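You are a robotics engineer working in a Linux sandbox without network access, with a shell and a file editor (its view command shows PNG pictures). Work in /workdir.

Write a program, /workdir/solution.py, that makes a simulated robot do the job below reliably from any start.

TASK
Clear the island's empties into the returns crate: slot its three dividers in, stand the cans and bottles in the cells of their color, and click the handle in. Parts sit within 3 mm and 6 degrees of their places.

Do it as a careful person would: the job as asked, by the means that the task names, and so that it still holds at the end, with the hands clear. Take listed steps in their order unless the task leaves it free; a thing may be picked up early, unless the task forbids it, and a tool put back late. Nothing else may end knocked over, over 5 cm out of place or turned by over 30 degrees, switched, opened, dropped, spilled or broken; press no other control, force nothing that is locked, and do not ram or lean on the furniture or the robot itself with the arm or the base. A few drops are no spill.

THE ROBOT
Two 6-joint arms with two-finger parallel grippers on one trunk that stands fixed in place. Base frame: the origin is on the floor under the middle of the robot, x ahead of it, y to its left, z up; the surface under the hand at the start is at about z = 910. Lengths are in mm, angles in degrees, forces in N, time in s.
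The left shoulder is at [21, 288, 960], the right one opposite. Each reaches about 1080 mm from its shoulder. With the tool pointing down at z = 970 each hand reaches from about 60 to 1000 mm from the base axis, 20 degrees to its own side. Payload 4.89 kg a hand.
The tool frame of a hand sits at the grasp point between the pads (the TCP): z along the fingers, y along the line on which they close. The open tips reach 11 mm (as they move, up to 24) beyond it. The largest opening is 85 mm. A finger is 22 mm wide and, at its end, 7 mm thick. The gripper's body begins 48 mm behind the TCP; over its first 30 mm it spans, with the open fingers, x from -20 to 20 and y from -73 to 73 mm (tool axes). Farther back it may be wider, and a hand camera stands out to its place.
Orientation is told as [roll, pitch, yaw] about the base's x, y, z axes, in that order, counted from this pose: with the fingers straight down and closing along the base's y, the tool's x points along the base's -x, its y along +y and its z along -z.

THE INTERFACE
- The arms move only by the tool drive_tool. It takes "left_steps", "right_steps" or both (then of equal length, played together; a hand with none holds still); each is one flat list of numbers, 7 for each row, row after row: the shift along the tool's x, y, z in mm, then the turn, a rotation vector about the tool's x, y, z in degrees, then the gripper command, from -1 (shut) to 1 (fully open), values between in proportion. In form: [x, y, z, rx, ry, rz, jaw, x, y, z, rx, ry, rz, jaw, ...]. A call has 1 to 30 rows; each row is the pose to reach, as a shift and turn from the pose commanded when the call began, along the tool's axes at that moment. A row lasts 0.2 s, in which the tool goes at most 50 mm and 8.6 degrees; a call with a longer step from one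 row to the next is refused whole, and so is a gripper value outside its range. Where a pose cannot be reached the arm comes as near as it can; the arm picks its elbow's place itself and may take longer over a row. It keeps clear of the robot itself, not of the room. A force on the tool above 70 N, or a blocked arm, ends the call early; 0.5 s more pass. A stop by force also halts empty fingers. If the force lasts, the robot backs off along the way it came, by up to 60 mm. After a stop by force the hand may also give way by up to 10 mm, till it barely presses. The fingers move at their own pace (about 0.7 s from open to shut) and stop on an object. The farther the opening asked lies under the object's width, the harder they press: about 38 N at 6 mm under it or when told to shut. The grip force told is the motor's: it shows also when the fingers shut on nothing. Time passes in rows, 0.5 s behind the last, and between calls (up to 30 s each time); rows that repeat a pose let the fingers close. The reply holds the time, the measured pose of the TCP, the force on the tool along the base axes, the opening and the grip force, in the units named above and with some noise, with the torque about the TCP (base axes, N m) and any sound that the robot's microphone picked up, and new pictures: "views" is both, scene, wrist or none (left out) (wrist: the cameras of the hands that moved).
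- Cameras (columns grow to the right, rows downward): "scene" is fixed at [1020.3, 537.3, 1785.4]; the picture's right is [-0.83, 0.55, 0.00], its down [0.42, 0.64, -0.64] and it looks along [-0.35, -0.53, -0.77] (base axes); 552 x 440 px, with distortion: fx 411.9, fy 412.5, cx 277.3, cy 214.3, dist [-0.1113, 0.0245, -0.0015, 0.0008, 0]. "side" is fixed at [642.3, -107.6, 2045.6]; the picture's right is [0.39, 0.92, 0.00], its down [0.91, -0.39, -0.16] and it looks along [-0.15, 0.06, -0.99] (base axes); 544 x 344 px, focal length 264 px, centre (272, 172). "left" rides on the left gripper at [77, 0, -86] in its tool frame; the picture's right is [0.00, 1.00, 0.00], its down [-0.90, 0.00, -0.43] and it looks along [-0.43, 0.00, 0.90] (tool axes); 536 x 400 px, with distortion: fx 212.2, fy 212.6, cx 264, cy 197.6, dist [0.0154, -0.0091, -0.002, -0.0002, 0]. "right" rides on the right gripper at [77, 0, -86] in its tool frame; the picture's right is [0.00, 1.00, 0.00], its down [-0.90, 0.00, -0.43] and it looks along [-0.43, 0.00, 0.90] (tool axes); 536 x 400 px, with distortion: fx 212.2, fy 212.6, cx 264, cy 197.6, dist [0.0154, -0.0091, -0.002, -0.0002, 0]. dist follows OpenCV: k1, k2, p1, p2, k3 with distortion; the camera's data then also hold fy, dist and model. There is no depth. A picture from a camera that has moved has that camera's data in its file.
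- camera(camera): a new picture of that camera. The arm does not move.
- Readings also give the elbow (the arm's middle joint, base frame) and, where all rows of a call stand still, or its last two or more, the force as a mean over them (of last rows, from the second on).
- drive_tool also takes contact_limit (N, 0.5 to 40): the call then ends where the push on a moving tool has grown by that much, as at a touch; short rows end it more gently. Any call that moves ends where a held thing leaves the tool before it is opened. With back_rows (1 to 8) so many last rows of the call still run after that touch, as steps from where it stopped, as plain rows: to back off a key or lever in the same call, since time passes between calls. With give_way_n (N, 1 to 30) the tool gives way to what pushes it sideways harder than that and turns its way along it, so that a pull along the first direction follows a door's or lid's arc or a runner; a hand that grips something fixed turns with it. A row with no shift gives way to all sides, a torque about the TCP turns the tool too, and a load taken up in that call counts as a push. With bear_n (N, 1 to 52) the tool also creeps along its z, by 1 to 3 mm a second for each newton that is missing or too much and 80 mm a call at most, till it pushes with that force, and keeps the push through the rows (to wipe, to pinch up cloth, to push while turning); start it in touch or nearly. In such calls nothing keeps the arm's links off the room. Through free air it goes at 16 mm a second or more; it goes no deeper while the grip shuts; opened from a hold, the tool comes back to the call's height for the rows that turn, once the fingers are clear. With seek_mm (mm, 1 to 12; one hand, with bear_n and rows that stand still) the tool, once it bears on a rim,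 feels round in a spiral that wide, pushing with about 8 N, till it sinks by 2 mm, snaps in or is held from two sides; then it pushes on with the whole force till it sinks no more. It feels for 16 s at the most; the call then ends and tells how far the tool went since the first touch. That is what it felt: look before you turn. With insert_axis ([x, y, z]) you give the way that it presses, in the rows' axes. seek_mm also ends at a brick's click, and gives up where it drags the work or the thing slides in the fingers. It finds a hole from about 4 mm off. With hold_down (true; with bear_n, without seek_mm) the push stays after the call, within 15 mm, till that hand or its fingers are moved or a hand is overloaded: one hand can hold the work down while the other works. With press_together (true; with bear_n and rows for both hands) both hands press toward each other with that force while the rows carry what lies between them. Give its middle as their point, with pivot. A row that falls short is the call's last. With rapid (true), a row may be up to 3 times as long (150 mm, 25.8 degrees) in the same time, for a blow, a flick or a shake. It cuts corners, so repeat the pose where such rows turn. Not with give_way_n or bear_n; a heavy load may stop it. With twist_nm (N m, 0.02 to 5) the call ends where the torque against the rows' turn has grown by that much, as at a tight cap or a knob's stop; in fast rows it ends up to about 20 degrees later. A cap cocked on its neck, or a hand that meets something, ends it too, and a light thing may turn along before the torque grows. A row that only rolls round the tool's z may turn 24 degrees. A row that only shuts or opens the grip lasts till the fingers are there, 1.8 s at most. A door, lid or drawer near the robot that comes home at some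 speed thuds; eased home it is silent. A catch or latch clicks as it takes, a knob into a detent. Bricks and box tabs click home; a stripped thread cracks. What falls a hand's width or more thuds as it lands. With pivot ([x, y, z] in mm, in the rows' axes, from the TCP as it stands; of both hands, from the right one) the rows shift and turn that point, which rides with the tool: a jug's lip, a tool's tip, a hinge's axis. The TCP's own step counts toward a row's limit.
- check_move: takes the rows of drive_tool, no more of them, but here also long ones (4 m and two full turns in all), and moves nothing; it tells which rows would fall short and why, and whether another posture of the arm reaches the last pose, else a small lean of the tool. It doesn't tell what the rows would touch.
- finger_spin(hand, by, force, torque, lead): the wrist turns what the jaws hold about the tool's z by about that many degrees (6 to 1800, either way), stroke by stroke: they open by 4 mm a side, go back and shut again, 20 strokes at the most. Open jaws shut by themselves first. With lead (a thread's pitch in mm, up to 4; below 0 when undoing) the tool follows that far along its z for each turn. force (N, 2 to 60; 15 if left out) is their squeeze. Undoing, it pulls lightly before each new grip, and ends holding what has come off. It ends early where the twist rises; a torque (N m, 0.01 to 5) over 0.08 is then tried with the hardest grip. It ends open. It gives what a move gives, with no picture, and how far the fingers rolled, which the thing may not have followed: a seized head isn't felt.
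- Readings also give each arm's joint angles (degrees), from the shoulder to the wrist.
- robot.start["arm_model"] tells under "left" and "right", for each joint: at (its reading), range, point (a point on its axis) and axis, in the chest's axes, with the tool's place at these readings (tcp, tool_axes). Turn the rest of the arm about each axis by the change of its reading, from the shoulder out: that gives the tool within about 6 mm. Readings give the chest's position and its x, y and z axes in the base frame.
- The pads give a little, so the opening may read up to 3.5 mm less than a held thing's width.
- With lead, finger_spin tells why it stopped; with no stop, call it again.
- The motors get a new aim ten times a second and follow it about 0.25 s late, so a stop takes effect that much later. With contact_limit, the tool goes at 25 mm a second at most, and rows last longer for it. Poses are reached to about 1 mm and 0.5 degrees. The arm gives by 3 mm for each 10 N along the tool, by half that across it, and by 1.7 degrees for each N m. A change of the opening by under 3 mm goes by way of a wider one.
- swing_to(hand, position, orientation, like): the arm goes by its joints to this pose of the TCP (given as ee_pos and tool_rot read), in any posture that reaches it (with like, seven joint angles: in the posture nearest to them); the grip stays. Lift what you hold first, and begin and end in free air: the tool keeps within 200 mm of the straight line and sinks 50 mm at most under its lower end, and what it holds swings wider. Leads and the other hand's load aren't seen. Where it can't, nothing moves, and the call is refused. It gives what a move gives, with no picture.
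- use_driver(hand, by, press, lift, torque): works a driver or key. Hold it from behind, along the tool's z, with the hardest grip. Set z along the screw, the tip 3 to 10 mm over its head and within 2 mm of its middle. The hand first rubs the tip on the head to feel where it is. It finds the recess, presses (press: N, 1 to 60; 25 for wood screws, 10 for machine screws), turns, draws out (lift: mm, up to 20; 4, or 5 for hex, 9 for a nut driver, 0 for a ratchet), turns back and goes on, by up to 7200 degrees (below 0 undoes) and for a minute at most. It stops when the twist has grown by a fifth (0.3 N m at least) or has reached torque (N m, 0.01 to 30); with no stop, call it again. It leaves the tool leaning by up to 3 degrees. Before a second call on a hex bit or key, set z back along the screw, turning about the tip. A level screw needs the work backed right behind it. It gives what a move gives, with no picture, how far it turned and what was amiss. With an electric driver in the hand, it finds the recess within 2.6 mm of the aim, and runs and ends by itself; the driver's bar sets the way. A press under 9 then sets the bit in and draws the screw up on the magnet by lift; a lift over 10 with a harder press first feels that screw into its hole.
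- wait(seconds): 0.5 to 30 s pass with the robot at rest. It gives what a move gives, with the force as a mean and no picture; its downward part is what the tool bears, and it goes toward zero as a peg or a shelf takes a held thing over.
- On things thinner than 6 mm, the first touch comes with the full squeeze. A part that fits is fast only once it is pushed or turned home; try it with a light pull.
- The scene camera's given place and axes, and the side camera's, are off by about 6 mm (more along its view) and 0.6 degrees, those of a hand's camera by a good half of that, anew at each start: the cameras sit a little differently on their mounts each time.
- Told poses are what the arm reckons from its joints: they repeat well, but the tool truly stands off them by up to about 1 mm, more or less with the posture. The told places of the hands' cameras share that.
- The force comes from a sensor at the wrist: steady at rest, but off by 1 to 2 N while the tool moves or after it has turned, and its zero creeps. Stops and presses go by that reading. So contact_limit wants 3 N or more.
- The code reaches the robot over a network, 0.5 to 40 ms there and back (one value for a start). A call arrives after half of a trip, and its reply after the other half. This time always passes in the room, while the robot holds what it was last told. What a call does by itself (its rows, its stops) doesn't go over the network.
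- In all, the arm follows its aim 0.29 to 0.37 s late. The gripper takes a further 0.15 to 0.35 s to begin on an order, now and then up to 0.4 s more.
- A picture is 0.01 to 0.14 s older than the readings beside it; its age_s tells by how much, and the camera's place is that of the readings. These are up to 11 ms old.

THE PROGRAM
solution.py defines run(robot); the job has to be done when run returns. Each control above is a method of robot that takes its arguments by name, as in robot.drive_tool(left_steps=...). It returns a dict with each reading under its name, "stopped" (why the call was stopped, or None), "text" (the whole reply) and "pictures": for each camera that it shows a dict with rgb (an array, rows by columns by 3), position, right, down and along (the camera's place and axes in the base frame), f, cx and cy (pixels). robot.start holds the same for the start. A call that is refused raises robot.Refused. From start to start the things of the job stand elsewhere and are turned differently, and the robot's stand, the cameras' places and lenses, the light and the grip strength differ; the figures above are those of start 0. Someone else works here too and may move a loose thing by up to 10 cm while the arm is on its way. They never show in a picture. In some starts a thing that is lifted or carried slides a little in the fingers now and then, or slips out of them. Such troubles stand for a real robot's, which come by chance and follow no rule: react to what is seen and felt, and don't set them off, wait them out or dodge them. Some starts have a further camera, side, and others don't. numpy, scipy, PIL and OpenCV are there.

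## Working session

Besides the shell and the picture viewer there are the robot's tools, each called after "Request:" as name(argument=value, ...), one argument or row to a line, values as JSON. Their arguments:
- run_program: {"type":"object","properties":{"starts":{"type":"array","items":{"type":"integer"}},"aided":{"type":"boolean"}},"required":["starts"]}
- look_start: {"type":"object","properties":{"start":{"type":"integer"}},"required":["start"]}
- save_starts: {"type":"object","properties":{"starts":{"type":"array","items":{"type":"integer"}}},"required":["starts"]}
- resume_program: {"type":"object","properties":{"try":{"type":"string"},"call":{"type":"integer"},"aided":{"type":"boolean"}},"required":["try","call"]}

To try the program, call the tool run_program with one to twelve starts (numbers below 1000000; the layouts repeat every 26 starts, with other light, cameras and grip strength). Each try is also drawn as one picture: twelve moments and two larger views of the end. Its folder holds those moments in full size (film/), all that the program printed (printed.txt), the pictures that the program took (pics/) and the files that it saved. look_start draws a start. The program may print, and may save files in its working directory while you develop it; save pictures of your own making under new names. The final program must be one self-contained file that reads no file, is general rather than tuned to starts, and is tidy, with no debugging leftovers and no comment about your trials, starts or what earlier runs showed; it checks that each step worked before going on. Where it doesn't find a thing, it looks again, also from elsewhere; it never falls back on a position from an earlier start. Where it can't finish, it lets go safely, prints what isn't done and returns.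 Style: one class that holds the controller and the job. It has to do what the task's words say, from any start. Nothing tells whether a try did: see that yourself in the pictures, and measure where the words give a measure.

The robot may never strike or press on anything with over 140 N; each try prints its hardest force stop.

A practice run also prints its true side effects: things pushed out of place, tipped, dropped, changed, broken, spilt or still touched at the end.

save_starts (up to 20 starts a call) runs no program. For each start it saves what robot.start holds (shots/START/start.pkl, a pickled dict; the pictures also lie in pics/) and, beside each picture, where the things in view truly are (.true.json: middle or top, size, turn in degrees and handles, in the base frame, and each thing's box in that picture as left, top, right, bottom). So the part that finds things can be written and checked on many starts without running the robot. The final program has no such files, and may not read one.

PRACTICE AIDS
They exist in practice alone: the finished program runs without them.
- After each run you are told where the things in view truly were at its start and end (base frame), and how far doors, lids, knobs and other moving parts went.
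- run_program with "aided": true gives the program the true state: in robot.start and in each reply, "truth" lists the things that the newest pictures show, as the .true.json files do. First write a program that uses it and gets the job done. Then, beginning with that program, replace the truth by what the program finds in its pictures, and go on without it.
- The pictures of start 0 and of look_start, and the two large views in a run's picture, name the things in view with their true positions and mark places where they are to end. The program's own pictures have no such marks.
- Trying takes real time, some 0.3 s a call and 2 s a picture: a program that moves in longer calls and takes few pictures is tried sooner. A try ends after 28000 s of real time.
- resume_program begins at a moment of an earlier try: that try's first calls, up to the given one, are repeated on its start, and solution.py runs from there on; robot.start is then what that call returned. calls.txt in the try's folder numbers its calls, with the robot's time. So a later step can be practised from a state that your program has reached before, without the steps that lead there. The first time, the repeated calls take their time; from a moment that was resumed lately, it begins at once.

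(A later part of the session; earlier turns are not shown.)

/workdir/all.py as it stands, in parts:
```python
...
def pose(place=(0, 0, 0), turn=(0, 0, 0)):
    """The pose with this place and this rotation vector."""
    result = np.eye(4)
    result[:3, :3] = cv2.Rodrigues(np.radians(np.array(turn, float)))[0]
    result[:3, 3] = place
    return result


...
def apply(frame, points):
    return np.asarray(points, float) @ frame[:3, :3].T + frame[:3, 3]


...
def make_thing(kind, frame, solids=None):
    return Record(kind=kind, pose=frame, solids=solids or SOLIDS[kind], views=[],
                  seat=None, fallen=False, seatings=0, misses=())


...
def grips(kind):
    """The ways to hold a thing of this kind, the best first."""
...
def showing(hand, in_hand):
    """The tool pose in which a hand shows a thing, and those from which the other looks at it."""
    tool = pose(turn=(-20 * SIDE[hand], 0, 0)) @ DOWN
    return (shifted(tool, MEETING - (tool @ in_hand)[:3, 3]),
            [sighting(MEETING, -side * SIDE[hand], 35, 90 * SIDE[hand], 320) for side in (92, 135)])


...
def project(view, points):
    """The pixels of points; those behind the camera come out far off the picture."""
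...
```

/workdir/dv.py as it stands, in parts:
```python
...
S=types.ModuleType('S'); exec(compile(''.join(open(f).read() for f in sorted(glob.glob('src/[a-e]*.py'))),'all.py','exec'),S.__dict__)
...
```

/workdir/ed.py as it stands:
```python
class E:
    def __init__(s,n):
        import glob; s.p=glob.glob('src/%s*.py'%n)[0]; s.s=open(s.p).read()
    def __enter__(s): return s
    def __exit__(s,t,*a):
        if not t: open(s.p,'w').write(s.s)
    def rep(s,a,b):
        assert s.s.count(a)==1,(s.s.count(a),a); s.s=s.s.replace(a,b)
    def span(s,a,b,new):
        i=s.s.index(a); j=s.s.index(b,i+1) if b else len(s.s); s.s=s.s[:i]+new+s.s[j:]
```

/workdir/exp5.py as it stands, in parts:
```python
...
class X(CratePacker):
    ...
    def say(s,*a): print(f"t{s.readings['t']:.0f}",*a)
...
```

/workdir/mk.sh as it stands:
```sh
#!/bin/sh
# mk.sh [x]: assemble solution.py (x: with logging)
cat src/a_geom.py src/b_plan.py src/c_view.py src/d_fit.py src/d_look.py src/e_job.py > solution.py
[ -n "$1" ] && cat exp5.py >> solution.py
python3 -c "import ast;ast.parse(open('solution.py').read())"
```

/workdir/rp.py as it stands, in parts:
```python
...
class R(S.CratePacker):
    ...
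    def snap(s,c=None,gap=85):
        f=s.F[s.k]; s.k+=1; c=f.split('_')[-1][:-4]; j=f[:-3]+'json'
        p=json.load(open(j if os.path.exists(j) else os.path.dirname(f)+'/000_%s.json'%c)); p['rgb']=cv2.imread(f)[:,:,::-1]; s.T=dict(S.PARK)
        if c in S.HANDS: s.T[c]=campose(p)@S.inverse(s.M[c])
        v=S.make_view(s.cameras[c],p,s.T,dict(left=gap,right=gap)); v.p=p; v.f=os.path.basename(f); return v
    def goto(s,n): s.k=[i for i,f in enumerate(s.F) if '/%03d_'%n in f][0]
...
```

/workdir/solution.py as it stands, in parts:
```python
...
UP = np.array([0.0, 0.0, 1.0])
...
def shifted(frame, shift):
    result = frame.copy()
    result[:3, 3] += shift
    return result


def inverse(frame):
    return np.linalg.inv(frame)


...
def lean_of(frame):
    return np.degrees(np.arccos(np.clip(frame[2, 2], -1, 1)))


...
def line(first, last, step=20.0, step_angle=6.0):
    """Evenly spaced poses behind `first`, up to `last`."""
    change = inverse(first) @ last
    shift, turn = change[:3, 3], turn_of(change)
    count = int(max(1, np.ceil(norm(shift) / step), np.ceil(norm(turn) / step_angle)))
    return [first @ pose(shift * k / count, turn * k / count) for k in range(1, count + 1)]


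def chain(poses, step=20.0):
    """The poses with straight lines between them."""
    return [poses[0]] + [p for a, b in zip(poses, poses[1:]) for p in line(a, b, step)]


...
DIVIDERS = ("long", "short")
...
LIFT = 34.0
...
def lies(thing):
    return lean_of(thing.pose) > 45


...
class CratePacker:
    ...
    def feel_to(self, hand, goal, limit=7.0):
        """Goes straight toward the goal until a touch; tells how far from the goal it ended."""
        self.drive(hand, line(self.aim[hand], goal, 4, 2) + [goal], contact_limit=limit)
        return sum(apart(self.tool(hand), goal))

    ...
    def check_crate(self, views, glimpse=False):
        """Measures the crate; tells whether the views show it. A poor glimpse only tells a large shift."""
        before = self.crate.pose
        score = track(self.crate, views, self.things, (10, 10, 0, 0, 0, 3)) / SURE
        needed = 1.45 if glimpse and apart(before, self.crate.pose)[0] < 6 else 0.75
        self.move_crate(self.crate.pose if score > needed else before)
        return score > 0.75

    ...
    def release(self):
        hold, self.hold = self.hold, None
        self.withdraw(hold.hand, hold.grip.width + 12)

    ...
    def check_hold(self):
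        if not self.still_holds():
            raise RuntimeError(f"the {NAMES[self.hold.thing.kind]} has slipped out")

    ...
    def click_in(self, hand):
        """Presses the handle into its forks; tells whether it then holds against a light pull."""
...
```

```bash
cd /workdir && cmp solution.py clean_v3.py && echo same; cat exp5.py | head -150; cat rp.py | head -80
```

```text
same


import pickle,time,traceback
np.set_printoptions(suppress=True,precision=1,linewidth=200)
KIND={'returns crate':'crate','long divider':'long','short divider':'short','handle bar':'handle','empty water bottle':'bottle','soda can':'can','slotted block':'block'}
def yaw_of(frame): return np.degrees(np.arctan2(frame[1, 0], frame[0, 0]))
_mv=make_view
def make_view(camera,picture,tools,gap):
    v=_mv(camera,picture,tools,gap); v.picture=picture; return v
class X(CratePacker):
    pics=[]; tag='survey'; cur=None; truth=[]
    def say(s,*a): print(f"t{s.readings['t']:.0f}",*a)
    def drive(s,h,poses,**k):
        st=super().drive(h,poses,**k); r=s.readings
        if st or r.get('heard') or 'leant' in r['text'] or 'out of reach' in r['text']:
            s.say(f"   {h[0]} {s.tag} EVENT",st and ('touch' if 'as much as was asked' in st else st[:90]),r.get('heard'),('LEANT '+r['text'][max(0,r['text'].find('leant')-25):][:65])*('leant' in r['text']),'REACH'*('out of reach' in r['text']),'err',s.tool(h)[:3,3]-poses[-1][:3,3],'at',s.tool(h)[:3,3],'F',r[h+'_ft_force'],'gap',r[h+'_finger_gap'],r[h+'_finger_force'])
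        return st
    def snap(s,c):
        v=super().snap(c); p=dict(v.picture); s.truth=s.readings.get('truth') or []
        p.update(cam=c,truth=s.truth,tag=s.tag,now={k:x for k,x in s.readings.items() if k not in('pictures','truth','text')},mount=v.camera.mount,
            cur=s.cur and ([i for i,t in enumerate(s.things) if t is s.cur]+[None])[0],hold=s.hold and s.hold.pose,world=[(t.kind,t.pose.copy(),t.seat) for t in s.things])
        s.pics.append(p); v.n=len(s.pics)-1; return v
    def off(s,th):
        C=[t for t in s.truth if KIND.get(t['name'])==('can' if th.kind in CANS else th.kind)]
        if not C: return ''
        t=min(C,key=lambda t:norm(t['centre']-th.pose[:3,3])); c=np.array(t['centre'])
        if th.kind in('crate','block'): c[2]=910
        new=yawed(t['yaw'] if th.kind not in ROUND else yaw_of(th.pose),c)
        d=inverse(th.pose)@new; bad=norm(d[:3,3])>3.2 or abs(t['tilt']-lean_of(th.pose))>2.5
        return f"{th.kind} off {d[:3,3]} {wrap(yaw_of(new)-yaw_of(th.pose),180):.1f} tilt {t['tilt']}/{lean_of(th.pose):.0f}"+' !!!!'*bool(bad)
    def score(s,th,v): return '%.2f #%d'%(edge_scores(th,[v],without(s.things,*UNSEEN),th.pose[None])[0],v.n)
    def calibrate(s,h,V):
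        s.tag='cal'; s.cur=s.crate; r=super().calibrate(h,V); m=s.cameras[h].mount; s.say('cal',h,m[:3,3],turn_of(m),s.off(s.crate),[s.score(s.crate,v) for v in r]); return r
    def take_stock(s,V,*a):
        super().take_stock(V,*a); s.say('stock',' '.join('%s(%d,%d)'%(t.kind[:3],*t.pose[:2,3]) for t in s.things))
        s.pics[-1]['clutter']=np.float16(s.things[-1].solids[0].distances)
    def look_again(s,*a): s.tag='again'; s.say('AGAIN',*a); super().look_again(*a)
    def hunt(s,k,V):
        s.tag='hunt'; n=len(s.things); r=super().hunt(k,V); th=s.things[-1]
        s.say('HUNT',k,len(r),len(s.things)>n and (s.off(th),th.pose[:3,3],[s.score(th,v) for v in th.views])); return r
    def measure(s,th,v):
        b=th.pose; ok=super().measure(th,v); s.say('  ',s.tag,ok,s.score(th,v),'moved %.1f'%apart(b,th.pose)[0],s.off(th)); return ok
    def inspect(s,t,h): s.tag='inspect'; s.cur=t; super().inspect(t,h)
    def take(s,p):
        s.say('TAKE',p.thing.kind,p.hand,'tilt',round(np.degrees(np.arcsin(p.grip.pose[0,2]))),'x %.0f'%p.grip.pose[0,3],'cant',p.grip.cant,'cost %.0f'%p.cost,'seat',hasattr(p,'goal') and p.goal.seat,'cpu %.0f'%time.process_time()); s.tag='near'; s.cur=p.thing; super().take(p); s.tag='hover'
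    def close_on(s,h,k,w):
        ok=super().close_on(h,k,w); s.tag='shut'; s.say('   grip',s.gap(h),s.readings[h+'_finger_force'],ok); return ok
    def gauge(s):
        s.tag='gauge'; b=s.hold.pose; super().gauge(); d=inverse(b)@s.hold.pose; s.say('   GAUGE',d[:3,3],turn_of(d),s.off(s.hold.thing),'#%d'%(len(s.pics)-1)); s.tag='hover'
    def check_crate(s,V,glimpse=False):
        b=s.crate.pose; ok=super().check_crate(V,glimpse); s.say('   crate',ok,s.score(s.crate,V[-1]),'moved %.1f'%apart(b,s.crate.pose)[0],s.off(s.crate),s.off(s.hold.thing) if s.hold else ''); return ok
    def click_in(s,h):
        s.tag='click'; ok=super().click_in(h); s.say('   click',ok,s.readings[h+'_ft_force']); return ok
    def check_cells(s):
        if s.undone(ROUND) or not s.undone(['handle']): return
        s.tag='audit'; super().check_cells(); c=[t for t in s.truth if t['name']=='returns crate']; R=[]
        for t in s.of_kind(*ROUND):
            g=min((s.crate.pose@q for q in seats(t.kind)),key=lambda f:apart(f,t.pose)[0]); e=0
            if c: u=min(s.truth,key=lambda u:norm(u['centre']-t.pose[:3,3])); e=norm(t.pose[:2,3]-s.crate.pose[:2,3]-u['centre'][:2]+c[0]['centre'][:2])
            R.append('%s%s %.1f(e%.1f)'%(t.kind[:3],t.seat,misplacement(t,g),e))
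        s.say('AUDIT',*R)
    def nudge(s,g): s.say('   NUDGE',g.pose[:3,3]-s.hold.home[:3,3]); super().nudge(g)
    def check_seated(s,t,h,g):
        s.tag='done'
        try: super().check_seated(t,h,g)
        finally: s.say('   DONE',t.seat,'mis %.1f'%misplacement(t,s.crate.pose@seats(t.kind)[g]),s.off(t))
def final(x,robot):
    T=robot.camera(camera='scene')['truth']; c=[t for t in T if t['name']=='returns crate'][0]; best=None
    for a in np.arange(-.5,.51,.1):
        F=yawed(c['yaw']+a,(*c['centre'][:2],910)); R=[]
        for t in T:
            k=KIND.get(t['name'])
            if k and k not in('crate','block'): R.append((k[:3],min(norm(apply(F,q[:3,3])-t['centre']) for kk in (CANS if k=='can' else [k]) for q in seats(kk))))
        e=sum(min(r,5)**2 for k,r in R)
        if not best or e<best[0]: best=(e,R)
    print('FINAL',len(best[1]),' '.join('%s%.1f'%r for r in best[1]))
def run(robot):
    x=X(robot)
    try: x.run()
    except Exception as e: print('EXC',traceback.format_exc())
    finally:
        if x.truth: final(x,robot)
        pickle.dump(x.pics,open('pics.pkl','wb')); print('END t',x.readings['t'],'cpu %.0f'%time.process_time(),'\n'*3000)
# replay of a plain run's pictures through the perception
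from dv import *
import json
np.set_printoptions(suppress=True,precision=1,linewidth=200)
def campose(j):
    T=S.pose(j['position']); T[:3,:3]=S.Rotation.from_matrix(np.transpose([j['right'],j['down'],j['along']])).as_matrix(); return T
class R(S.CratePacker):
    def __init__(s,d):
        F=sorted(glob.glob(d+'/pics/*.png')); first=[f for f in F if '/000_' in f]; s.F=F[len(first):]; s.T=dict(S.PARK); s.k=0
        s.M={}
        for h in S.HANDS:
            s.M[h]=S.inverse(S.DOWN)@campose(json.load(open(d+'/pics/000_%s.json'%h))); s.M[h][:3,3]=S.EYE
        super().__init__(S.Record(start={'pictures':{f.split('_')[-1][:-4]:0 for f in sorted(first,key=lambda f:'scene' not in f)}}))
    def tool(s,h): return s.T[h]
    def snap(s,c=None,gap=85):
        f=s.F[s.k]; s.k+=1; c=f.split('_')[-1][:-4]; j=f[:-3]+'json'
        p=json.load(open(j if os.path.exists(j) else os.path.dirname(f)+'/000_%s.json'%c)); p['rgb']=cv2.imread(f)[:,:,::-1]; s.T=dict(S.PARK)
        if c in S.HANDS: s.T[c]=campose(p)@S.inverse(s.M[c])
        v=S.make_view(s.cameras[c],p,s.T,dict(left=gap,right=gap)); v.p=p; v.f=os.path.basename(f); return v
    def goto(s,n): s.k=[i for i,f in enumerate(s.F) if '/%03d_'%n in f][0]
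    def overview(s,hands=S.HANDS): return [s.snap() for _ in range(len(s.cameras)-2+3*len(hands))]
    def look_at(s,*a): return s.snap()
    def state(s): print(*('%s%s/%.0f'%(t.kind,t.pose[:3,3].round(),S.lean_of(t.pose)) for t in s.things))
```

```bash
cd /workdir && cat > exp9.py <<'EOF'


class Y(X):
    input=False
    def put(s,g):
        s.input=True
        try: super().put(g)
        finally: s.input=False
    def drive(s,h,poses,**k):
        st=super().drive(h,poses,**k); r=s.readings
        if s.input and s.hold and s.hold.hand==h and s.hold.thing.kind in DIVIDERS:
            q=inverse(s.crate.pose)@s.hold.thing.pose
            s.say('      D',len(poses),'C'*('contact_limit' in k),'in crate',q[:3,3],'lean %.1f'%lean_of(q),'F',r[h+'_ft_force'],'M',r[h+'_ft_torque'],'gap',r[h+'_finger_gap'])
        return st
    def next_plan(s,kinds):
        if kinds and kinds[0] not in DIVIDERS: raise RuntimeError('early end')
        return super().next_plan(kinds)
X=Y
EOF
./mk.sh x && cat exp9.py >> solution.py && python3 -c "import ast;ast.parse(open('solution.py').read())"
```

```text
(no output)
```

Request:
run_program(
  starts=[338],
  aided=true,
)

```text
start 338: the program ran to its end; ended at 350 s after 128 calls; force stops 0; side effects: none; picture: runs/027_start338/film.png
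truly, at the start (base frame, mm): returns crate middle [690.0, 106.0, 1018.0], turned 102.0 degrees; long divider middle [653.0, -218.0, 949.0], turned 90.0 degrees; short divider middle [723.0, -218.0, 949.0], turned 90.0 degrees; short divider middle [688.0, -218.0, 949.0], turned 90.0 degrees; soda can middle [980.0, -23.0, 971.0], turned 147.0 degrees; soda can middle [795.0, 376.0, 971.0], turned -28.0 degrees; soda can middle [541.0, -110.0, 971.0], turned -143.0 degrees; soda can middle [663.0, 414.0, 971.0], turned 107.0 degrees; empty water bottle middle [332.0, -117.0, 1010.0], turned -21.0 degrees; empty water bottle middle [553.0, -231.0, 1010.0], turned -110.0 degrees; handle bar middle [755.0, -218.0, 927.0], turned 90.0 degrees; bottle cap middle [553.0, -231.0, 1108.0], turned -110.0 degrees; bottle cap middle [332.0, -117.0, 1108.0], turned -21.0 degrees; slotted block middle [699.0, -218.0, 922.0], turned 90.0 degrees; apple middle [511.0, 92.0, 944.0], turned 120.0 degrees; chip bag middle [505.0, 275.0, 945.0]
truly, at the end (base frame, mm): returns crate middle [685.0, 113.0, 1018.0], turned 103.0 degrees; long divider middle [685.0, 113.0, 950.0], turned -77.0 degrees; short divider middle [694.0, 75.0, 950.0], turned 13.0 degrees; short divider middle [677.0, 152.0, 950.0], turned 12.0 degrees; soda can middle [980.0, -23.0, 971.0], turned 147.0 degrees; soda can middle [795.0, 376.0, 971.0], turned -28.0 degrees; soda can middle [541.0, -110.0, 971.0], turned -143.0 degrees; soda can middle [663.0, 414.0, 971.0], turned 107.0 degrees; empty water bottle middle [332.0, -117.0, 1010.0], turned -21.0 degrees; empty water bottle middle [553.0, -231.0, 1010.0], turned -110.0 degrees; handle bar middle [755.0, -218.0, 927.0], turned 90.0 degrees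; bottle cap middle [332.0, -117.0, 1108.0], turned -21.0 degrees; bottle cap middle [553.0, -231.0, 1108.0], turned -110.0 degrees
```

```bash
cd /workdir && cp clean_v3.py solution.py; grep -av '^$' runs/027_start338/printed.txt | cut -c1-200 | tail -75
```

```text
t58 cal left [0.1 4.3 1. ] [-0.2 -0.   0. ] crate off [-0.1 -0.   0. ] 0.2 tilt 0/0 ['0.76 #8', '0.72 #9', '0.79 #10', '0.70 #11']
t104 cal right [ 0.7 -3.3 -3.3] [ 0.  -0.1 -0.1] crate off [-1.1  0.7  0. ] 0.2 tilt 0/0 ['0.77 #12', '0.69 #13', '0.74 #14', '0.77 #15']
t104 stock isl(218,-497) cra(690,107) blo(698,-217) lon(652,-217) sho(722,-217) sho(687,-217) red(795,376) red(980,-23) gre(541,-108) gre(663,414) bot(552,-230) bot(331,-116) han(754,-218) clu(100,-70
t135    inspect True 0.63 #16 moved 0.3 long off [-0.7 -0.5  0. ] 0.1 tilt 0/0
t135 TAKE long right tilt -10 x 1 cant 0 cost 14 seat 0 cpu 37
t149    near True 0.65 #17 moved 0.2 long off [-0.7 -0.3  0. ] 0.1 tilt 0/0
t155    grip 4.8 35.8 True
t168       D 43  in crate [-0.7 -1.8 98.9] lean 0.2 F [-1.5, 2.1, -0.5] M [-0.23, 0.0, 0.04] gap 4.8
t169       D 1  in crate [-0.8 -1.8 99. ] lean 0.2 F [-1.5, 2.1, -0.5] M [-0.24, -0.01, 0.04] gap 4.8
t169    crate True 0.72 #18 moved 0.6 crate off [-1.1  0.1  0. ] 0.2 tilt 0/0 long off [-1.1 -0.6 -0. ] 0.0 tilt 0/0
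t171       D 3  in crate [ -0.1   0.4 100. ] lean 0.3 F [-1.3, 1.4, -0.7] M [-0.12, 0.04, 0.02] gap 4.8
t173       D 8 C in crate [ -1.   10.5 100. ] lean 0.1 F [-0.2, 0.4, -0.1] M [-0.07, -0.02, 0.01] gap 4.8
t174       D 3 C in crate [  2.7   8.7 100.5] lean 0.1 F [0.5, -2.5, 0.0] M [-0.03, -0.05, -0.08] gap 4.8
t175       D 3 C in crate [  4.2   2.7 100.3] lean 0.1 F [0.7, -2.5, 0.1] M [0.06, -0.01, -0.03] gap 4.8
t177       D 5 C in crate [  3.1   0.  100.1] lean 0.4 F [0.0, 0.2, -0.3] M [-0.05, -0.02, 0.01] gap 4.8
t179    r hover EVENT touch None   err [-0.4  0.2 41.2] at [ 689.2  108.6 1016.6] F [0.0, -0.3, 1.2] gap 4.8 35.9
t179       D 17 C in crate [ 2.9  0.4 81.2] lean 0.3 F [0.0, -0.3, 1.2] M [0.03, 0.04, 0.02] gap 4.8
t182       D 8  in crate [ 2.7  0.5 81.5] lean 0.1 F [0.9, 0.4, 2.4] M [-0.02, -0.03, 0.1] gap 5.1
t183    r hover EVENT touch None   err [-0.5  0.  41. ] at [ 689.1  108.4 1016.4] F [0.2, 0.4, 1.0] gap 4.8 35.9
t183       D 12 C in crate [ 2.7  0.4 81. ] lean 0.4 F [0.2, 0.4, 1.0] M [-0.08, 0.09, 0.01] gap 4.8
t185       D 8  in crate [ 2.7 -0.6 81.5] lean 0.0 F [2.2, 2.3, 2.6] M [-0.1, -0.09, -0.04] gap 4.8
t186    r hover EVENT touch None   err [ 0.4  0.2 41.1] at [ 690.   108.6 1016.5] F [-0.1, 0.4, 1.2] gap 4.8 35.4
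t186       D 12 C in crate [ 2.8 -0.5 81.1] lean 0.2 F [-0.1, 0.4, 1.2] M [-0.06, 0.04, 0.05] gap 4.8
t189       D 11  in crate [ -0.3   0.5 100. ] lean 0.6 F [-0.2, -0.1, -0.7] M [0.03, -0.01, 0.03] gap 4.8
t196       D 29  in crate [-60.2 245.9 381.4] lean 22.2 F [0.9, 0.1, -0.5] M [0.0, 0.06, 0.03] gap 4.8
t202    GAUGE [-1.2 -0.2  0.1] [ 0.  -2.1  0. ] long off [0.1 0.5 1. ] 0.2 tilt 23/23 #20
t211       D 23  in crate [ -0.3   0.3 100. ] lean 0.4 F [0.3, 0.5, -0.5] M [-0.06, 0.07, 0.04] gap 4.8
t212       D 1  in crate [ -0.4   0.4 100.1] lean 0.4 F [0.4, 0.5, -0.4] M [-0.07, 0.08, 0.06] gap 4.8
t212    crate True 0.72 #21 moved 4.3 crate off [-0.5 -0.6  0. ] -0.3 tilt 0/0 long off [ 0.5  0.6 -0.1] 0.0 tilt 0/0
t213       D 3  in crate [-0.1 -0.2 99.5] lean 0.2 F [-0.1, -0.2, -0.3] M [0.02, 0.02, 0.03] gap 4.8
t216       D 8 C in crate [-1.3  9.6 99.6] lean 0.1 F [0.5, 0.5, -0.6] M [-0.05, 0.08, 0.0] gap 4.8
t217       D 3 C in crate [  2.2   8.3 100. ] lean 0.1 F [-0.6, -2.7, 0.1] M [0.01, -0.05, 0.04] gap 4.8
t218       D 3 C in crate [ 4.   1.8 99.7] lean 0.1 F [0.1, -1.3, 0.2] M [-0.02, -0.02, -0.01] gap 4.8
t220       D 5 C in crate [ 2.6 -0.  99.6] lean 0.1 F [0.3, 0.2, -0.4] M [-0.02, 0.07, 0.01] gap 4.8
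t224       D 16 C in crate [ 2.5  0.2 40. ] lean 0.2 F [1.8, -0.4, 0.1] M [0.03, -0.02, 0.2] gap 5.1
t238    crate True 0.69 #22 moved 2.6 crate off [-0.7  1.   0. ] 0.6 tilt 0/0 
t238    DONE 0 mis 0.0 long off [-0.7  1.   0. ] -0.4 tilt 0/0
t246    inspect True 0.76 #23 moved 0.8 short off [-0.5 -0.1  0. ] 0.1 tilt 0/0
t246 TAKE short right tilt 0 x -42 cant 0 cost 16 seat 0 cpu 46
t254    near True 0.72 #24 moved 0.1 short off [-0.4 -0.2  0. ] 0.1 tilt 0/0
t260    grip 4.8 35.9 True
t270       D 35  in crate [-40.    0.9 128.1] lean 9.9 F [-0.2, 0.8, -0.7] M [-0.04, 0.02, 0.02] gap 4.8
t271       D 1  in crate [-40.    0.9 128. ] lean 9.9 F [-0.6, 0.7, -0.6] M [-0.03, -0.02, 0.01] gap 4.8
t271    crate True 0.69 #25 moved 0.4 crate off [-1.   0.7  0. ] 0.5 tilt 0/0 short off [-0.5  0.5  0.1] 0.5 tilt 10/10
t273       D 3  in crate [-39.8   1.2 127.8] lean 9.9 F [-0.1, 0.6, -0.2] M [0.01, 0.07, 0.03] gap 4.8
t275       D 10 C in crate [-39.3   0.8  91.9] lean 9.9 F [-0.4, -0.3, -0.5] M [0.01, -0.07, -0.02] gap 4.8
t276       D 3 C in crate [-39.6   7.3  91.3] lean 10.1 F [2.1, 0.8, 0.1] M [0.06, -0.05, -0.03] gap 4.8
t278       D 6 C in crate [-39.7   3.2  76.2] lean 0.1 F [0.6, -0.8, -0.2] M [-0.12, -0.04, -0.12] gap 5.1
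t281       D 11 C in crate [-39.6   2.1  40.6] lean 0.1 F [0.1, -0.4, 1.6] M [-0.04, 0.01, -0.09] gap 5.1
t293    crate True 0.71 #26 moved 1.8 crate off [-1.1  0.9  0. ] 0.0 tilt 0/0 
t293    DONE 0 mis 0.0 short off [-0.1  0.6  0. ] 0.0 tilt 0/0
t299    inspect True 0.66 #27 moved 0.7 short off [-0.8  0.   0. ] 0.2 tilt 0/0
t299 TAKE short right tilt 0 x -42 cant 0 cost 13 seat 1 cpu 50
t306    near True 0.70 #28 moved 0.2 short off [-0.8 -0.1  0. ] 0.2 tilt 0/0
t312    grip 4.8 36.1 True
t321       D 31  in crate [ 39.5   1.  126.8] lean 10.0 F [-0.1, 0.5, -0.6] M [-0.03, 0.04, 0.01] gap 4.8
t322       D 1  in crate [ 39.5   1.  126.8] lean 10.0 F [-0.2, 0.6, -0.4] M [-0.05, 0.04, 0.0] gap 4.8
t322    crate True 0.65 #29 moved 0.9 crate off [-0.2  0.8  0. ] 0.1 tilt 0/0 short off [-0.3  0.4  0.3] -0.2 tilt 10/10
t324       D 3  in crate [ 39.3   1.4 127.9] lean 10.0 F [-0.3, 0.3, -0.4] M [0.02, 0.03, -0.01] gap 4.8
t326       D 10 C in crate [39.4  1.3 91.6] lean 10.0 F [-0.2, -0.2, -0.1] M [0.02, 0.0, 0.02] gap 4.8
t328       D 3 C in crate [39.3  6.9 91.6] lean 10.3 F [2.5, 0.8, 0.0] M [0.04, -0.13, -0.05] gap 4.8
t330       D 6 C in crate [39.5  3.2 76.2] lean 0.2 F [0.8, 0.3, 0.3] M [-0.07, -0.01, 0.15] gap 4.8
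t332       D 11 C in crate [39.5  1.7 40. ] lean 0.2 F [0.2, -0.2, 0.0] M [0.15, 0.08, 0.24] gap 5.1
t344    crate True 0.57 #30 moved 2.7 crate off [-1.1  0.5  0. ] 0.5 tilt 0/0 
t344    DONE 1 mis 0.0 short off [-0.2  0.8  0. ] -0.5 tilt 0/0
Stopped: early end.
Not done: green can, red can, bottle, handle.
FINAL 10 lon0.0 sho0.7 sho0.7 can248.8 can264.4 can184.3 can298.8 bot421.5 bot419.7 han387.5
END t 350.0 cpu 51 
```

```bash
cd /workdir && python3 -c "
import cv2,numpy as np
d='runs/026_start338/pics/'
I=[cv2.resize(cv2.imread(d+f+'.png'),None,fx=1.8,fy=1.8,interpolation=cv2.INTER_CUBIC) for f in ('121_right','142_right','136_left','138_left')]
cv2.imwrite('v/w338b.png',np.vstack([np.hstack(I[:2]),np.hstack(I[2:])]))"; cat src/d_fit.py
```

```text
# ------------------------------------------------------------------------ measuring by edges

SURE = 0.33                              # the edge score from which a thing counts as seen
PLAY = {kind: (24, 24, 0, 0, 0, 0) if kind in ROUND else (16, 10, 0, 0, 0, 5) for kind in SKIN}
CELL_PLAY = (8, 8, 0, 0, 0, 0)
FALLEN_PLAY = (6, 4, 4, 4, 2, 3)
MOUNT_PLAY = (4, 4, 6, 0.5, 0.5, 0.5)
CAN = [lathe((32.7, -48), (33, 42), (31.5, 50), (27.6, 61.5)), lathe((27.3, 56.5), (27.6, 61.5))]
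PAINT = [lathe((32.7, -48), (33, 42), (31.5, 50), (27.3, 56.5)), lathe((32.7, -48))]  # of a lying can
ROUNDS = {  # convex parts that show by their outline
    "crate": [lathe((23.7, FLOOR)) + (x, s * PITCH / 2, 0) for x in COLUMN.values() for s in (-1, 1)],
    "bottle": [lathe((32, -89), (32, -10), (31.5, 40), (30.5, 53), (27.5, 64)),
               lathe((15.3, 92), (15, 104)), lathe((15, 104))],
    "red": CAN, "green": CAN,
}
NOTCHES = {
    "crate": [box((s * 120, 0, POST - 10), (4, 6.5, 10)) for s in (-1, 1)],
    "long": [box((s * PITCH / 2, 0, 15.5), (3, 2.5, 15.5)) for s in (-1, 1)],
    "short": [box((0, 0, -15.5), (3, 2.5, 15.5))],
}
CORNERS = np.array(list(product((-1, 1), repeat=3)))
BOX_EDGES = np.array([(a, b) for a, b in combinations(CORNERS, 2) if norm(a - b) == 2])


def outline(points, eye):
    """The outline of a convex cloud of points as the eye sees it, in straight pieces."""
    sights = unit(points - eye)
    flat = sights @ np.linalg.svd(sights, full_matrices=False)[2][1:].T
    rim = points[cv2.convexHull(np.float32(1000 * flat), returnPoints=False).ravel()]
    return np.stack([rim, np.roll(rim, 1, 0)], 1)


def contour(thing, view, things):
    """Short strokes along the thing's edges that the view can show, as pairs of points in its frame."""
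    eye = eye_of(view)[:3, 3]
    own_eye = apply(inverse(thing.pose), eye)
    boxes = [] if thing.kind in ROUND else thing.solids + NOTCHES.get(thing.kind, [])
    rounds = PAINT if thing.kind in CANS and own_eye[2] < 75 else ROUNDS.get(thing.kind, [])
    edges = np.concatenate([solid.centre + solid.half * BOX_EDGES for solid in boxes]
                           + [outline(points, own_eye) for points in rounds])
    lengths = view.focal[0] * norm(unit(edges[:, 0] - own_eye) - unit(edges[:, 1] - own_eye))
    strokes = np.array([a + np.outer((k + 0.5, k + 0.6), b - a) / count
                        for (a, b), count in zip(edges, (lengths / 3 + 0.8).astype(int))
                        for k in range(count)])
    points = apply(thing.pose, strokes[:, 0])
    covered = hidden(eye, points, without(things, thing), 2.5)
    return strokes[~covered & ~hidden(eye, points, [thing], 0 if boxes else -3)]


def in_picture(view, strokes):
    """The pixels of strokes and their normals there."""
    pixels = project(view, strokes)
    return pixels[..., 0, :], unit(pixels[..., 1, :] - pixels[..., 0, :])[..., ::-1] * (1, -1)


def nearest_edges(thing, view, strokes, reach):
    """Finds the picture's edge beside each stroke, so many pixels off at the most."""
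    pixels, normals = in_picture(view, apply(thing.pose, strokes))
    steps = np.arange(-reach - 1, reach + 1.1, 0.5)
    across = pixels[:, None] + normals[:, None] * steps[:, None]
    clear = sample(view.free, across).min(1) == 1
    along, image = normals[:, None, ::-1] * (1, -1), edges_of(view, thing.kind).image
    colours = sum(sample(image, across + k * along, cv2.INTER_CUBIC) for k in (-1.2, 0, 1.2)) / 3
    slopes = norm(colours[:, 2:] - colours[:, :-2])
    before, here, after = slopes[:, :-2], slopes[:, 1:-1], slopes[:, 2:]
    offsets = steps[2:-2] + 0.25 * (after - before) / np.maximum(2 * here - before - after, 1e-6)
    strengths = here / (here + 6) * (here > np.maximum(before, after))
    best = np.arange(len(strokes)), (strengths * np.exp(-0.5 * (steps[2:-2] / reach) ** 2)).argmax(1)
    offsets = np.clip(offsets[best], -reach, reach)
    return Record(view=view, points=strokes[clear, 0], normals=normals[clear], offsets=offsets[clear],
                  pixels=(pixels + normals * offsets[:, None])[clear], weights=strengths[best][clear])


def refine(thing, views, things, play, cameras=(), reaches=(3, 2, 1.5)):
    """Moves the thing, and the mounts of these cameras, till its edges lie on those in the pictures.

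    `play` tells how far it may be off along and about its axes. Gives the share of edges that agree.
    """
    contours = [contour(thing, view, things) for view in views]
    starts = np.array([thing.pose] + [camera.mount for camera in cameras])
    scales = np.array([play] + [MOUNT_PLAY] * len(cameras), float)

    def misses(numbers):
        thing.pose, *mounts = starts @ [pose(row[:3], row[3:]) for row in numbers.reshape(-1, 6) * scales]
        for camera, mount in zip(cameras, mounts):
            camera.mount = mount
        return np.concatenate([((project(m.view, apply(thing.pose, m.points)) - m.pixels)
                                * m.normals).sum(1) for m in matches])

    numbers, nudges = np.zeros(scales.size), 0.01 * np.eye(scales.size)
    for reach in reaches:
        matches = [nearest_edges(thing, v, c, reach) for v, c in zip(views, contours)]
        weights = np.concatenate([m.weights for m in matches])
        slopes = 100 * (np.array([misses(numbers + nudge) for nudge in nudges]) - misses(numbers))
        for _ in range(5):
            errors = misses(numbers)
            pulls = slopes * weights ** 2 / (1 + (3 * errors / reach) ** 2)
            numbers -= np.linalg.solve(pulls @ slopes.T + np.eye(scales.size), pulls @ errors + numbers)
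        errors = misses(numbers)
    return (weights * np.exp(-errors ** 2)).sum() / (len(errors) + 5)


def edge_scores(thing, views, things, frames, blur=0.1, weight=lambda view: 1.0):
    """For each pose of the thing, how well the pictures' edges run along its own; 0 by chance."""
    total, count = 0.0, 20.0
    for view in views:
        strokes = contour(thing, view, things)
        strokes = strokes[::len(strokes) * len(frames) // 150000 + 1]
        turns = frames[:, None, :3, :3].transpose(0, 1, 3, 2)
        pixels, normals = in_picture(view, strokes @ turns + frames[:, None, None, :3, 3])
        grain = edges_of(view, thing.kind).grain * view.free[..., None]
        grain = sample(cv2.GaussianBlur(grain, (0, 0), blur), pixels)
        x, y = normals[..., 0], normals[..., 1]
        total += weight(view) * (grain[..., 0] * (x * x - y * y) + grain[..., 1] * 2 * x * y).sum(1)
        count += (3 * weight(view) * sample(view.free, pixels).sum(1) + len(strokes)) / 4
    return total / count


def search(thing, views, things, play):
    """Moves the thing to the best fit within its play along and about its axes; gives the score.

    Few edges tell the place of a slim thing along its length, so that gets a finer second look.
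    """
    for steps in ((2, 2, 2, 4, 2, 1.5), (0.5, 99, 99, 99, 99, 99)):
        grid = product(*(step * np.arange(-(p // step), p // step + 1) for p, step in zip(play, steps)))
        frames = thing.pose @ np.array([pose(row[:3], row[3:]) for row in grid])
        thing.pose = frames[edge_scores(thing, views, things, frames).argmax()]
        refine(thing, views, things, np.minimum(play, 3), reaches=(1.5 + steps[0], 2, 1.5))
    return edge_scores(thing, views, things, thing.pose[None])[0]


def track(thing, views, things, play, creep=(2, 2, 0, 0, 0, 1)):
    """Like search, but the thing keeps close to its pose unless another fits clearly better."""
    rival = make_thing(thing.kind, thing.pose)
    rival_score = search(rival, views, without(things, thing), play)
    score = search(thing, views, things, np.minimum(play, creep))
    if rival_score > max(score + 0.08, SURE):
        thing.pose, score = rival.pose, rival_score
    return score
```

View /workdir/v/w338b.png

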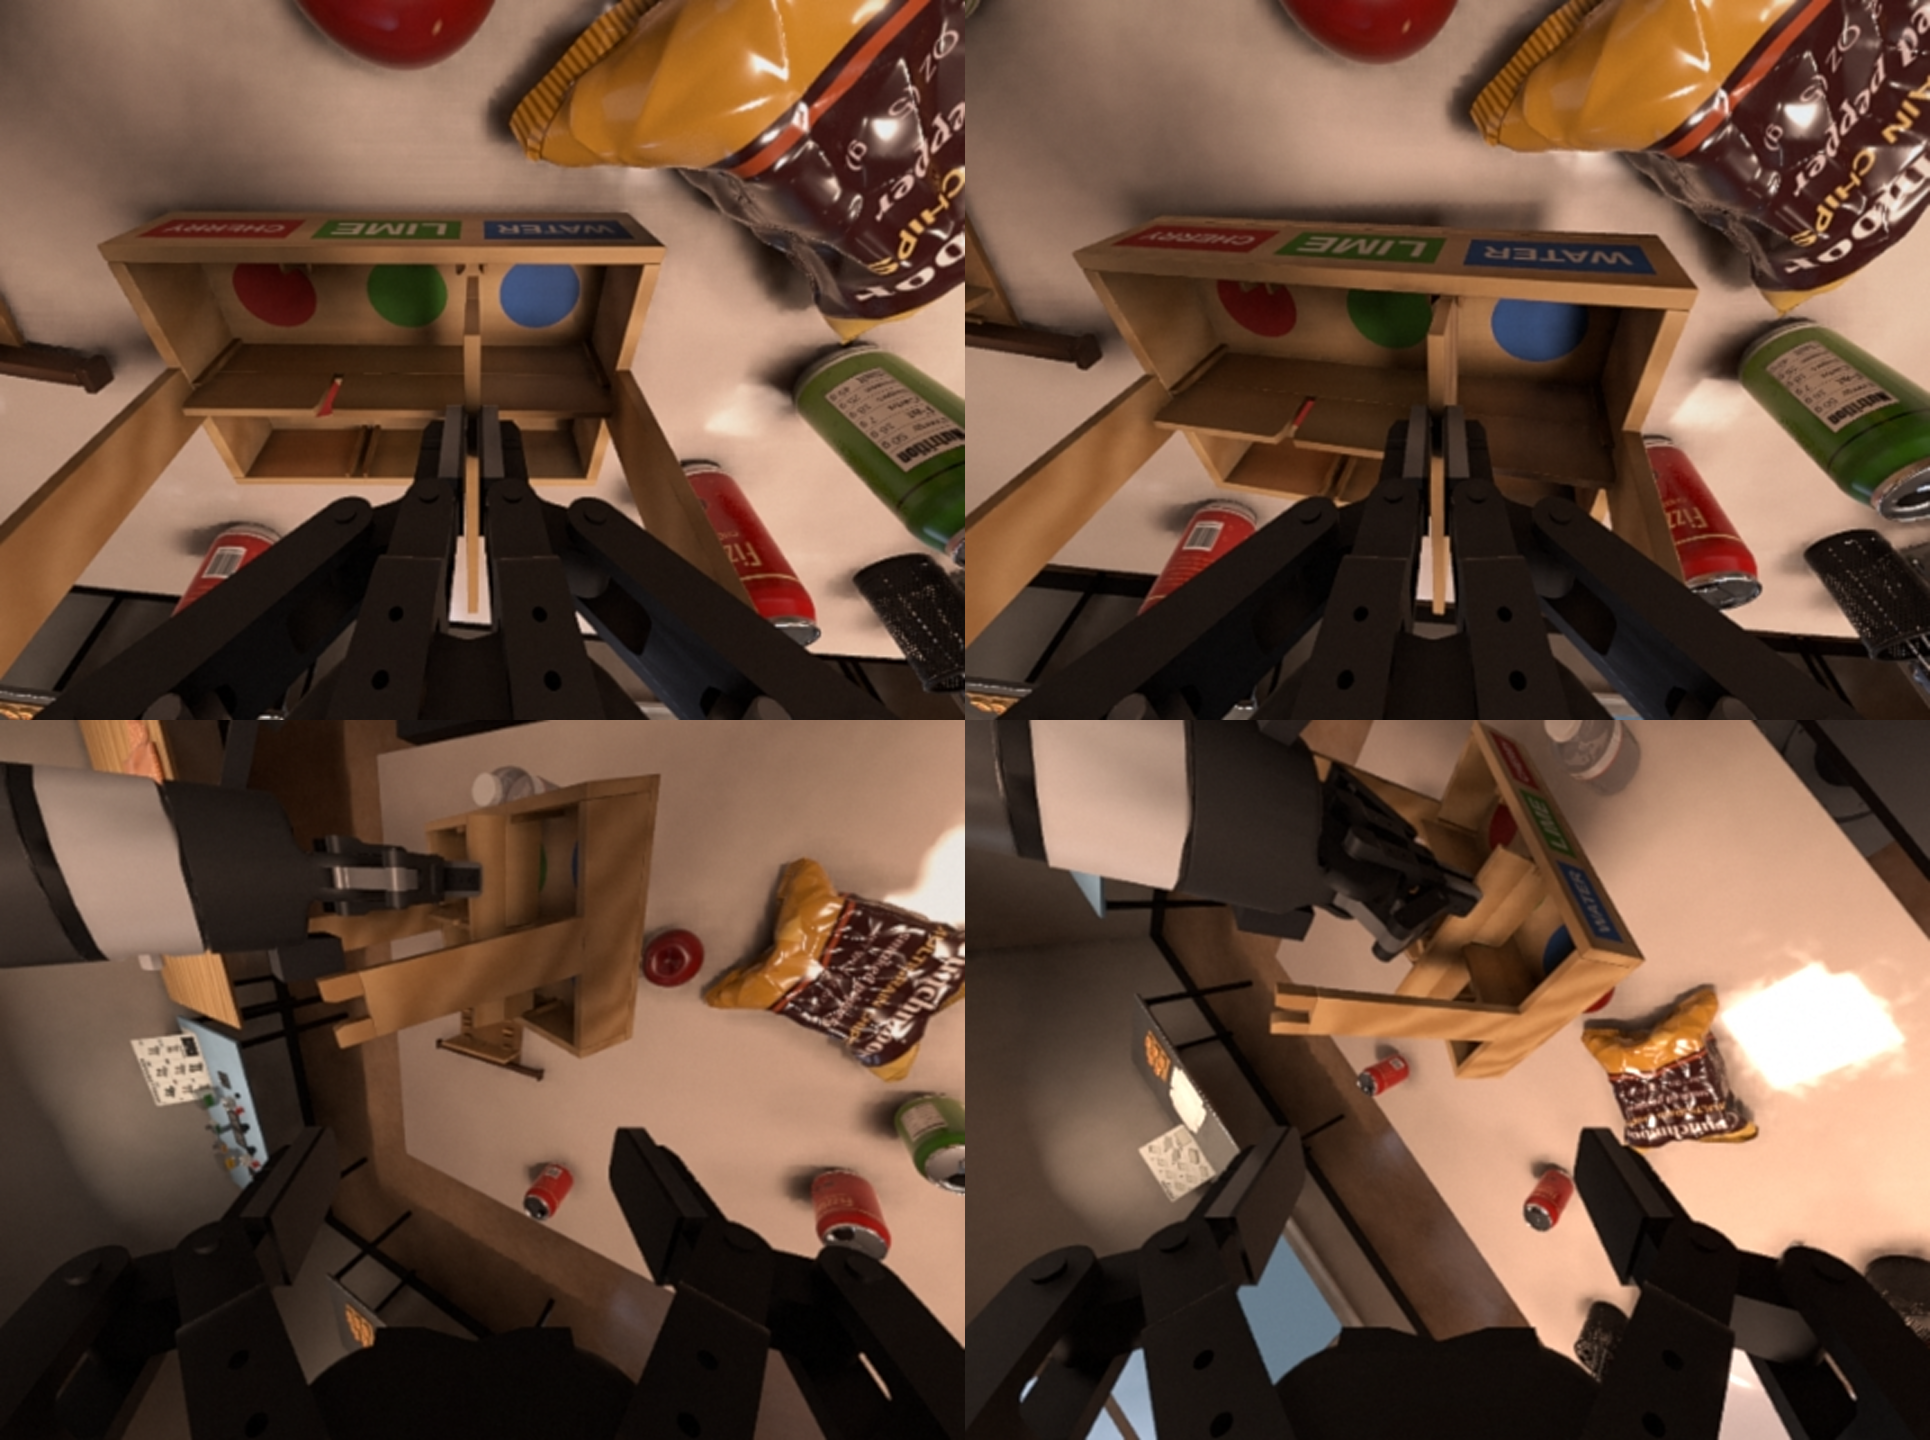

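```bash
cd /workdir && cat > w10.py <<'EOF'
from rp import *
r=R('runs/026_start338')
for c in r.cameras.values(): c.white=np.array([200.,170,150])
r.goto(121); v=r.snap(gap=5); T=r.T['right']; print('tool lean',S.lean_of(T),T[:3,3],T[:3,0]*10)
for g in S.grips('short'):
    tilt=round(np.degrees(np.arcsin(g.pose[0,2])))
    F=T@S.inverse(g.pose)
    if abs(S.lean_of(F)-10)<2:
        P=S.project(v,S.apply(F,[(-75.5,0,31),(-75.5,0,-31),(75.5,0,31)]))*1.8
        print(tilt,g.pose[0,3].round(),P[:,1])
r.goto(136); a=r.snap(); b=r.snap()
from scipy.optimize import least_squares
for g in S.grips('short'):
    F=T@S.inverse(g.pose)
    if abs(S.lean_of(F)-10)<2 and abs(abs(g.pose[0,3])-42)<3:
        shown,_=S.showing('right',S.inverse(g.pose)); th=S.make_thing('short',shown@S.inverse(g.pose)); p0=th.pose
        for w in (a,b): print('   ',(S.project(w,S.apply(p0,[(-75.5,0,31),(75.5,0,31),(-75.5,0,-31),(75.5,0,-31)]))*1.8).round().tolist())
        print(g.pose[:3,3])
EOF
timeout 200 python3 w10.py
```

```text
tool lean 169.84278010646392 [ 639.3  146.  1055. ] [-9.6 -2.  -1.8]
0 -30.0 [326.6 265.4 683.3]
0 30.0 [-33.7  64.5 585.8]
0 -42.0 [373.5 296.8 698.9]
0 42.0 [-144.2   12.8  561.3]
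20 -33.0 [388.2 233.8 588.7]
20 27.0 [-57.1 -47.8 545.6]
20 -45.0 [422.8 267.2 595. ]
20 39.0 [-306.8 -144.2  533.7]
0 -52.0 [408.7 321.2 711.1]
0 52.0 [-244.9  -34.   539.1]
20 -55.0 [446.6 291.7 599.8]
20 49.0 [-729.3 -238.   522.5]
    [[439.0, 103.0], [442.0, 320.0], [511.0, 112.0], [500.0, 307.0]]
    [[510.0, 123.0], [399.0, 276.0], [569.0, 154.0], [454.0, 281.0]]
[-42.    0.   25.5]
    [[439.0, 103.0], [442.0, 320.0], [511.0, 112.0], [500.0, 307.0]]
    [[510.0, 123.0], [399.0, 276.0], [569.0, 154.0], [454.0, 281.0]]
[42.   0.  25.5]
    [[407.0, 128.0], [469.0, 320.0], [481.0, 98.0], [521.0, 287.0]]
    [[466.0, 131.0], [422.0, 282.0], [552.0, 133.0], [481.0, 274.0]]
[-44.7   0.   25. ]
    [[407.0, 128.0], [469.0, 320.0], [481.0, 98.0], [521.0, 287.0]]
    [[466.0, 131.0], [422.0, 282.0], [552.0, 133.0], [481.0, 274.0]]
[39.3  0.  25. ]
```

```bash
cd /workdir && cp -r src src_bak6 && cat > p1.py <<'EOF'
import sys; sys.path.insert(0,'.')
from ed import E
with E('e') as e:
    e.rep('''        self.misses = []                 # the tool's poses at grips that came to nothing
''','''        self.misses = []                 # the tool's poses at grips that came to nothing
        self.idle_push = 0.0             # the upward force on the tool when it last rested in free air
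''')
    e.rep('''    def drive(self, hand, poses, **options):''','''    def push(self, hand):
        return self.readings[hand + "_ft_force"][2]

    def drive(self, hand, poses, **options):''')
    e.rep('''        self.drive(hand, line(self.aim[hand], goal, 8, 3) + [goal] * 2)
''','''        self.drive(hand, line(self.aim[hand], goal, 8, 3) + [goal] * 2)
        self.idle_push = self.push(hand)
''')
    e.rep('''forces.append(self.readings[hand + "_ft_force"][2])''','''forces.append(self.push(hand))''')
    e.rep('''    def gauge(self):''','''    def lift(self, hand, poses):
        """Lifts the held thing; tells whether it came free. If the crate hangs on it, it goes back."""
        start = self.aim[hand]
        for rock in (5, -5, 0):
            self.drive(hand, chain([start, *poses], 8) + poses[-1:] * 2)
            if self.push(hand) > self.idle_push - 2 or self.check_crate([self.snap(hand)], glimpse=True):
                return True
            self.feel_to(hand, start @ pose(turn=(0, rock, 0)), 18)
        return False

    def gauge(self):''')
    e.rep('''            if len(passed) == len(tools) - 1:
                if not clicks or self.click_in(hand):
                    self.release()
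                    thing.pose, thing.fallen = goal.pose, lies(goal)
                    return
                mute += 1
            self.drive(hand, chain([self.aim[hand]] + tools[:-1][len(passed)::-1], 8))
''','''            arrived = len(passed) == len(tools) - 1
            seated = arrived and (not clicks or self.click_in(hand))
            if seated or not self.back_out(hand, tools[:-1][len(passed)::-1]):
                self.release()
                thing.pose, thing.fallen = goal.pose, lies(goal)
                return
            mute += arrived
''')
    e.rep('''    def put(self, goal):''','''    def back_out(self, hand, poses):
        """Lifts the held thing to the last pose's height first: tilted lower down, it might jam."""
        return self.lift(hand, [shifted(tool, (poses[-1] - tool)[2, 3] * UP)
                                for tool in (self.aim[hand], *poses)])

    def put(self, goal):''')
    e.rep('''        else:
            self.drive(hand, line(self.aim[hand], shifted(self.aim[hand], plan.pick.lift), 8))
            self.check_hold()
''','''        elif not self.lift(hand, [shifted(self.aim[hand], plan.pick.lift)]):
            self.release()
        else:
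            self.check_hold()
''')
EOF
python3 p1.py && grep -n "misses" src/*.py | cut -c1-160; cat lint.py | head -30
cat > exp9.py <<'EOF'


class Y(X):
    nshort=0; old=False
    def seize(s,h,th,g,target):
        if th.kind=='short':
            s.nshort+=1
            if s.nshort<=2:
                target=shifted(target,21*UP); s.old=s.nshort==2
        super().seize(h,th,g,target)
    def back_out(s,h,poses):
        if s.old:
            s.old=False; s.say('   OLD RETREAT',len(poses)); return s.lift(h,poses)
        return super().back_out(h,poses)
    inlift=False
    def lift(s,h,p):
        s.inlift=True; ok=super().lift(h,p); s.inlift=False; s.say('   LIFT',ok); return ok
    def drive(s,h,poses,**k):
        st=super().drive(h,poses,**k); r=s.readings
        if s.inlift:
            q=inverse(s.crate.pose)@s.hold.thing.pose
            s.say('      D',len(poses),'C'*('contact_limit' in k),'in crate',q[:3,3],'lean %.1f'%lean_of(q),'idle',s.idle_push,'F',r[h+'_ft_force'],'gap',r[h+'_finger_gap'])
        return st
    def next_plan(s,kinds):
        if kinds and kinds[0] not in DIVIDERS or s.readings['t']>520: raise RuntimeError('early end')
        return super().next_plan(kinds)
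X=Y
EOF
./mk.sh && python3 lint.py; ./mk.sh x && cat exp9.py >> solution.py && python3 -c "import ast;ast.parse(open('solution.py').read())"
```

```text
src/a_geom.py:147:                  seat=None, fallen=False, seatings=0, misses=())
src/b_plan.py:168:    costs += [40 * sum(sum(apart(way[2], miss)) < 25 for miss in thing.misses) for way in ways]
src/d_fit.py:85:    def misses(numbers):
src/d_fit.py:96:        slopes = 100 * (np.array([misses(numbers + nudge) for nudge in nudges]) - misses(numbers))
src/d_fit.py:98:            errors = misses(numbers)
src/d_fit.py:101:        errors = misses(numbers)
src/e_job.py:27:        self.misses = []                 # the tool's poses at grips that came to nothing
src/e_job.py:242:            thing.misses = self.misses
import ast,collections,builtins
src=open('solution.py').read(); T=ast.parse(src)
uses=collections.Counter(n.id for n in ast.walk(T) if isinstance(n,ast.Name) and isinstance(n.ctx,ast.Load)); uses.update(n.attr for n in ast.walk(T) if isinstance(n,ast.Attribute) and isinstance(n.ctx,ast.Load))
defs=set(dir(builtins))
for n in ast.walk(T):
    names=[n.name] if isinstance(n,(ast.FunctionDef,ast.ClassDef,ast.ExceptHandler)) else [n.id] if isinstance(n,ast.Name) and isinstance(n.ctx,ast.Store) else [(n.asname or n.name)] if isinstance(n,ast.alias) else [n.arg] if isinstance(n,ast.arg) else []
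    defs.update(names)
    for x in names:
        if not uses[x] and x!='_': print('unused',x)
for n in ast.walk(T):
    if isinstance(n,ast.Name) and n.id not in defs: print('undefined',n.id,n.lineno)
    if isinstance(n,ast.FunctionDef):
        L={m.id for m in ast.walk(n) if isinstance(m,ast.Name) and isinstance(m.ctx,ast.Load)}
        for m in ast.walk(n):
            x=m.id if isinstance(m,ast.Name) and isinstance(m.ctx,ast.Store) else m.arg if isinstance(m,ast.arg) else '_'
            if x not in L and x not in('_','self'): print('unused local',n.name,x)
G={x for n in T.body for m in ([n] if isinstance(n,(ast.FunctionDef,ast.ClassDef)) else []) for x in [m.name]}
for n in ast.walk(T):
    if isinstance(n,ast.FunctionDef):
        for m in ast.walk(n):
            x=m.id if isinstance(m,ast.Name) and isinstance(m.ctx,ast.Store) else m.arg if isinstance(m,ast.arg) else None
            if x in G: print('shadow',n.name,x)
unused __init__
unused local likely_poses score
unused local likely_poses score
```

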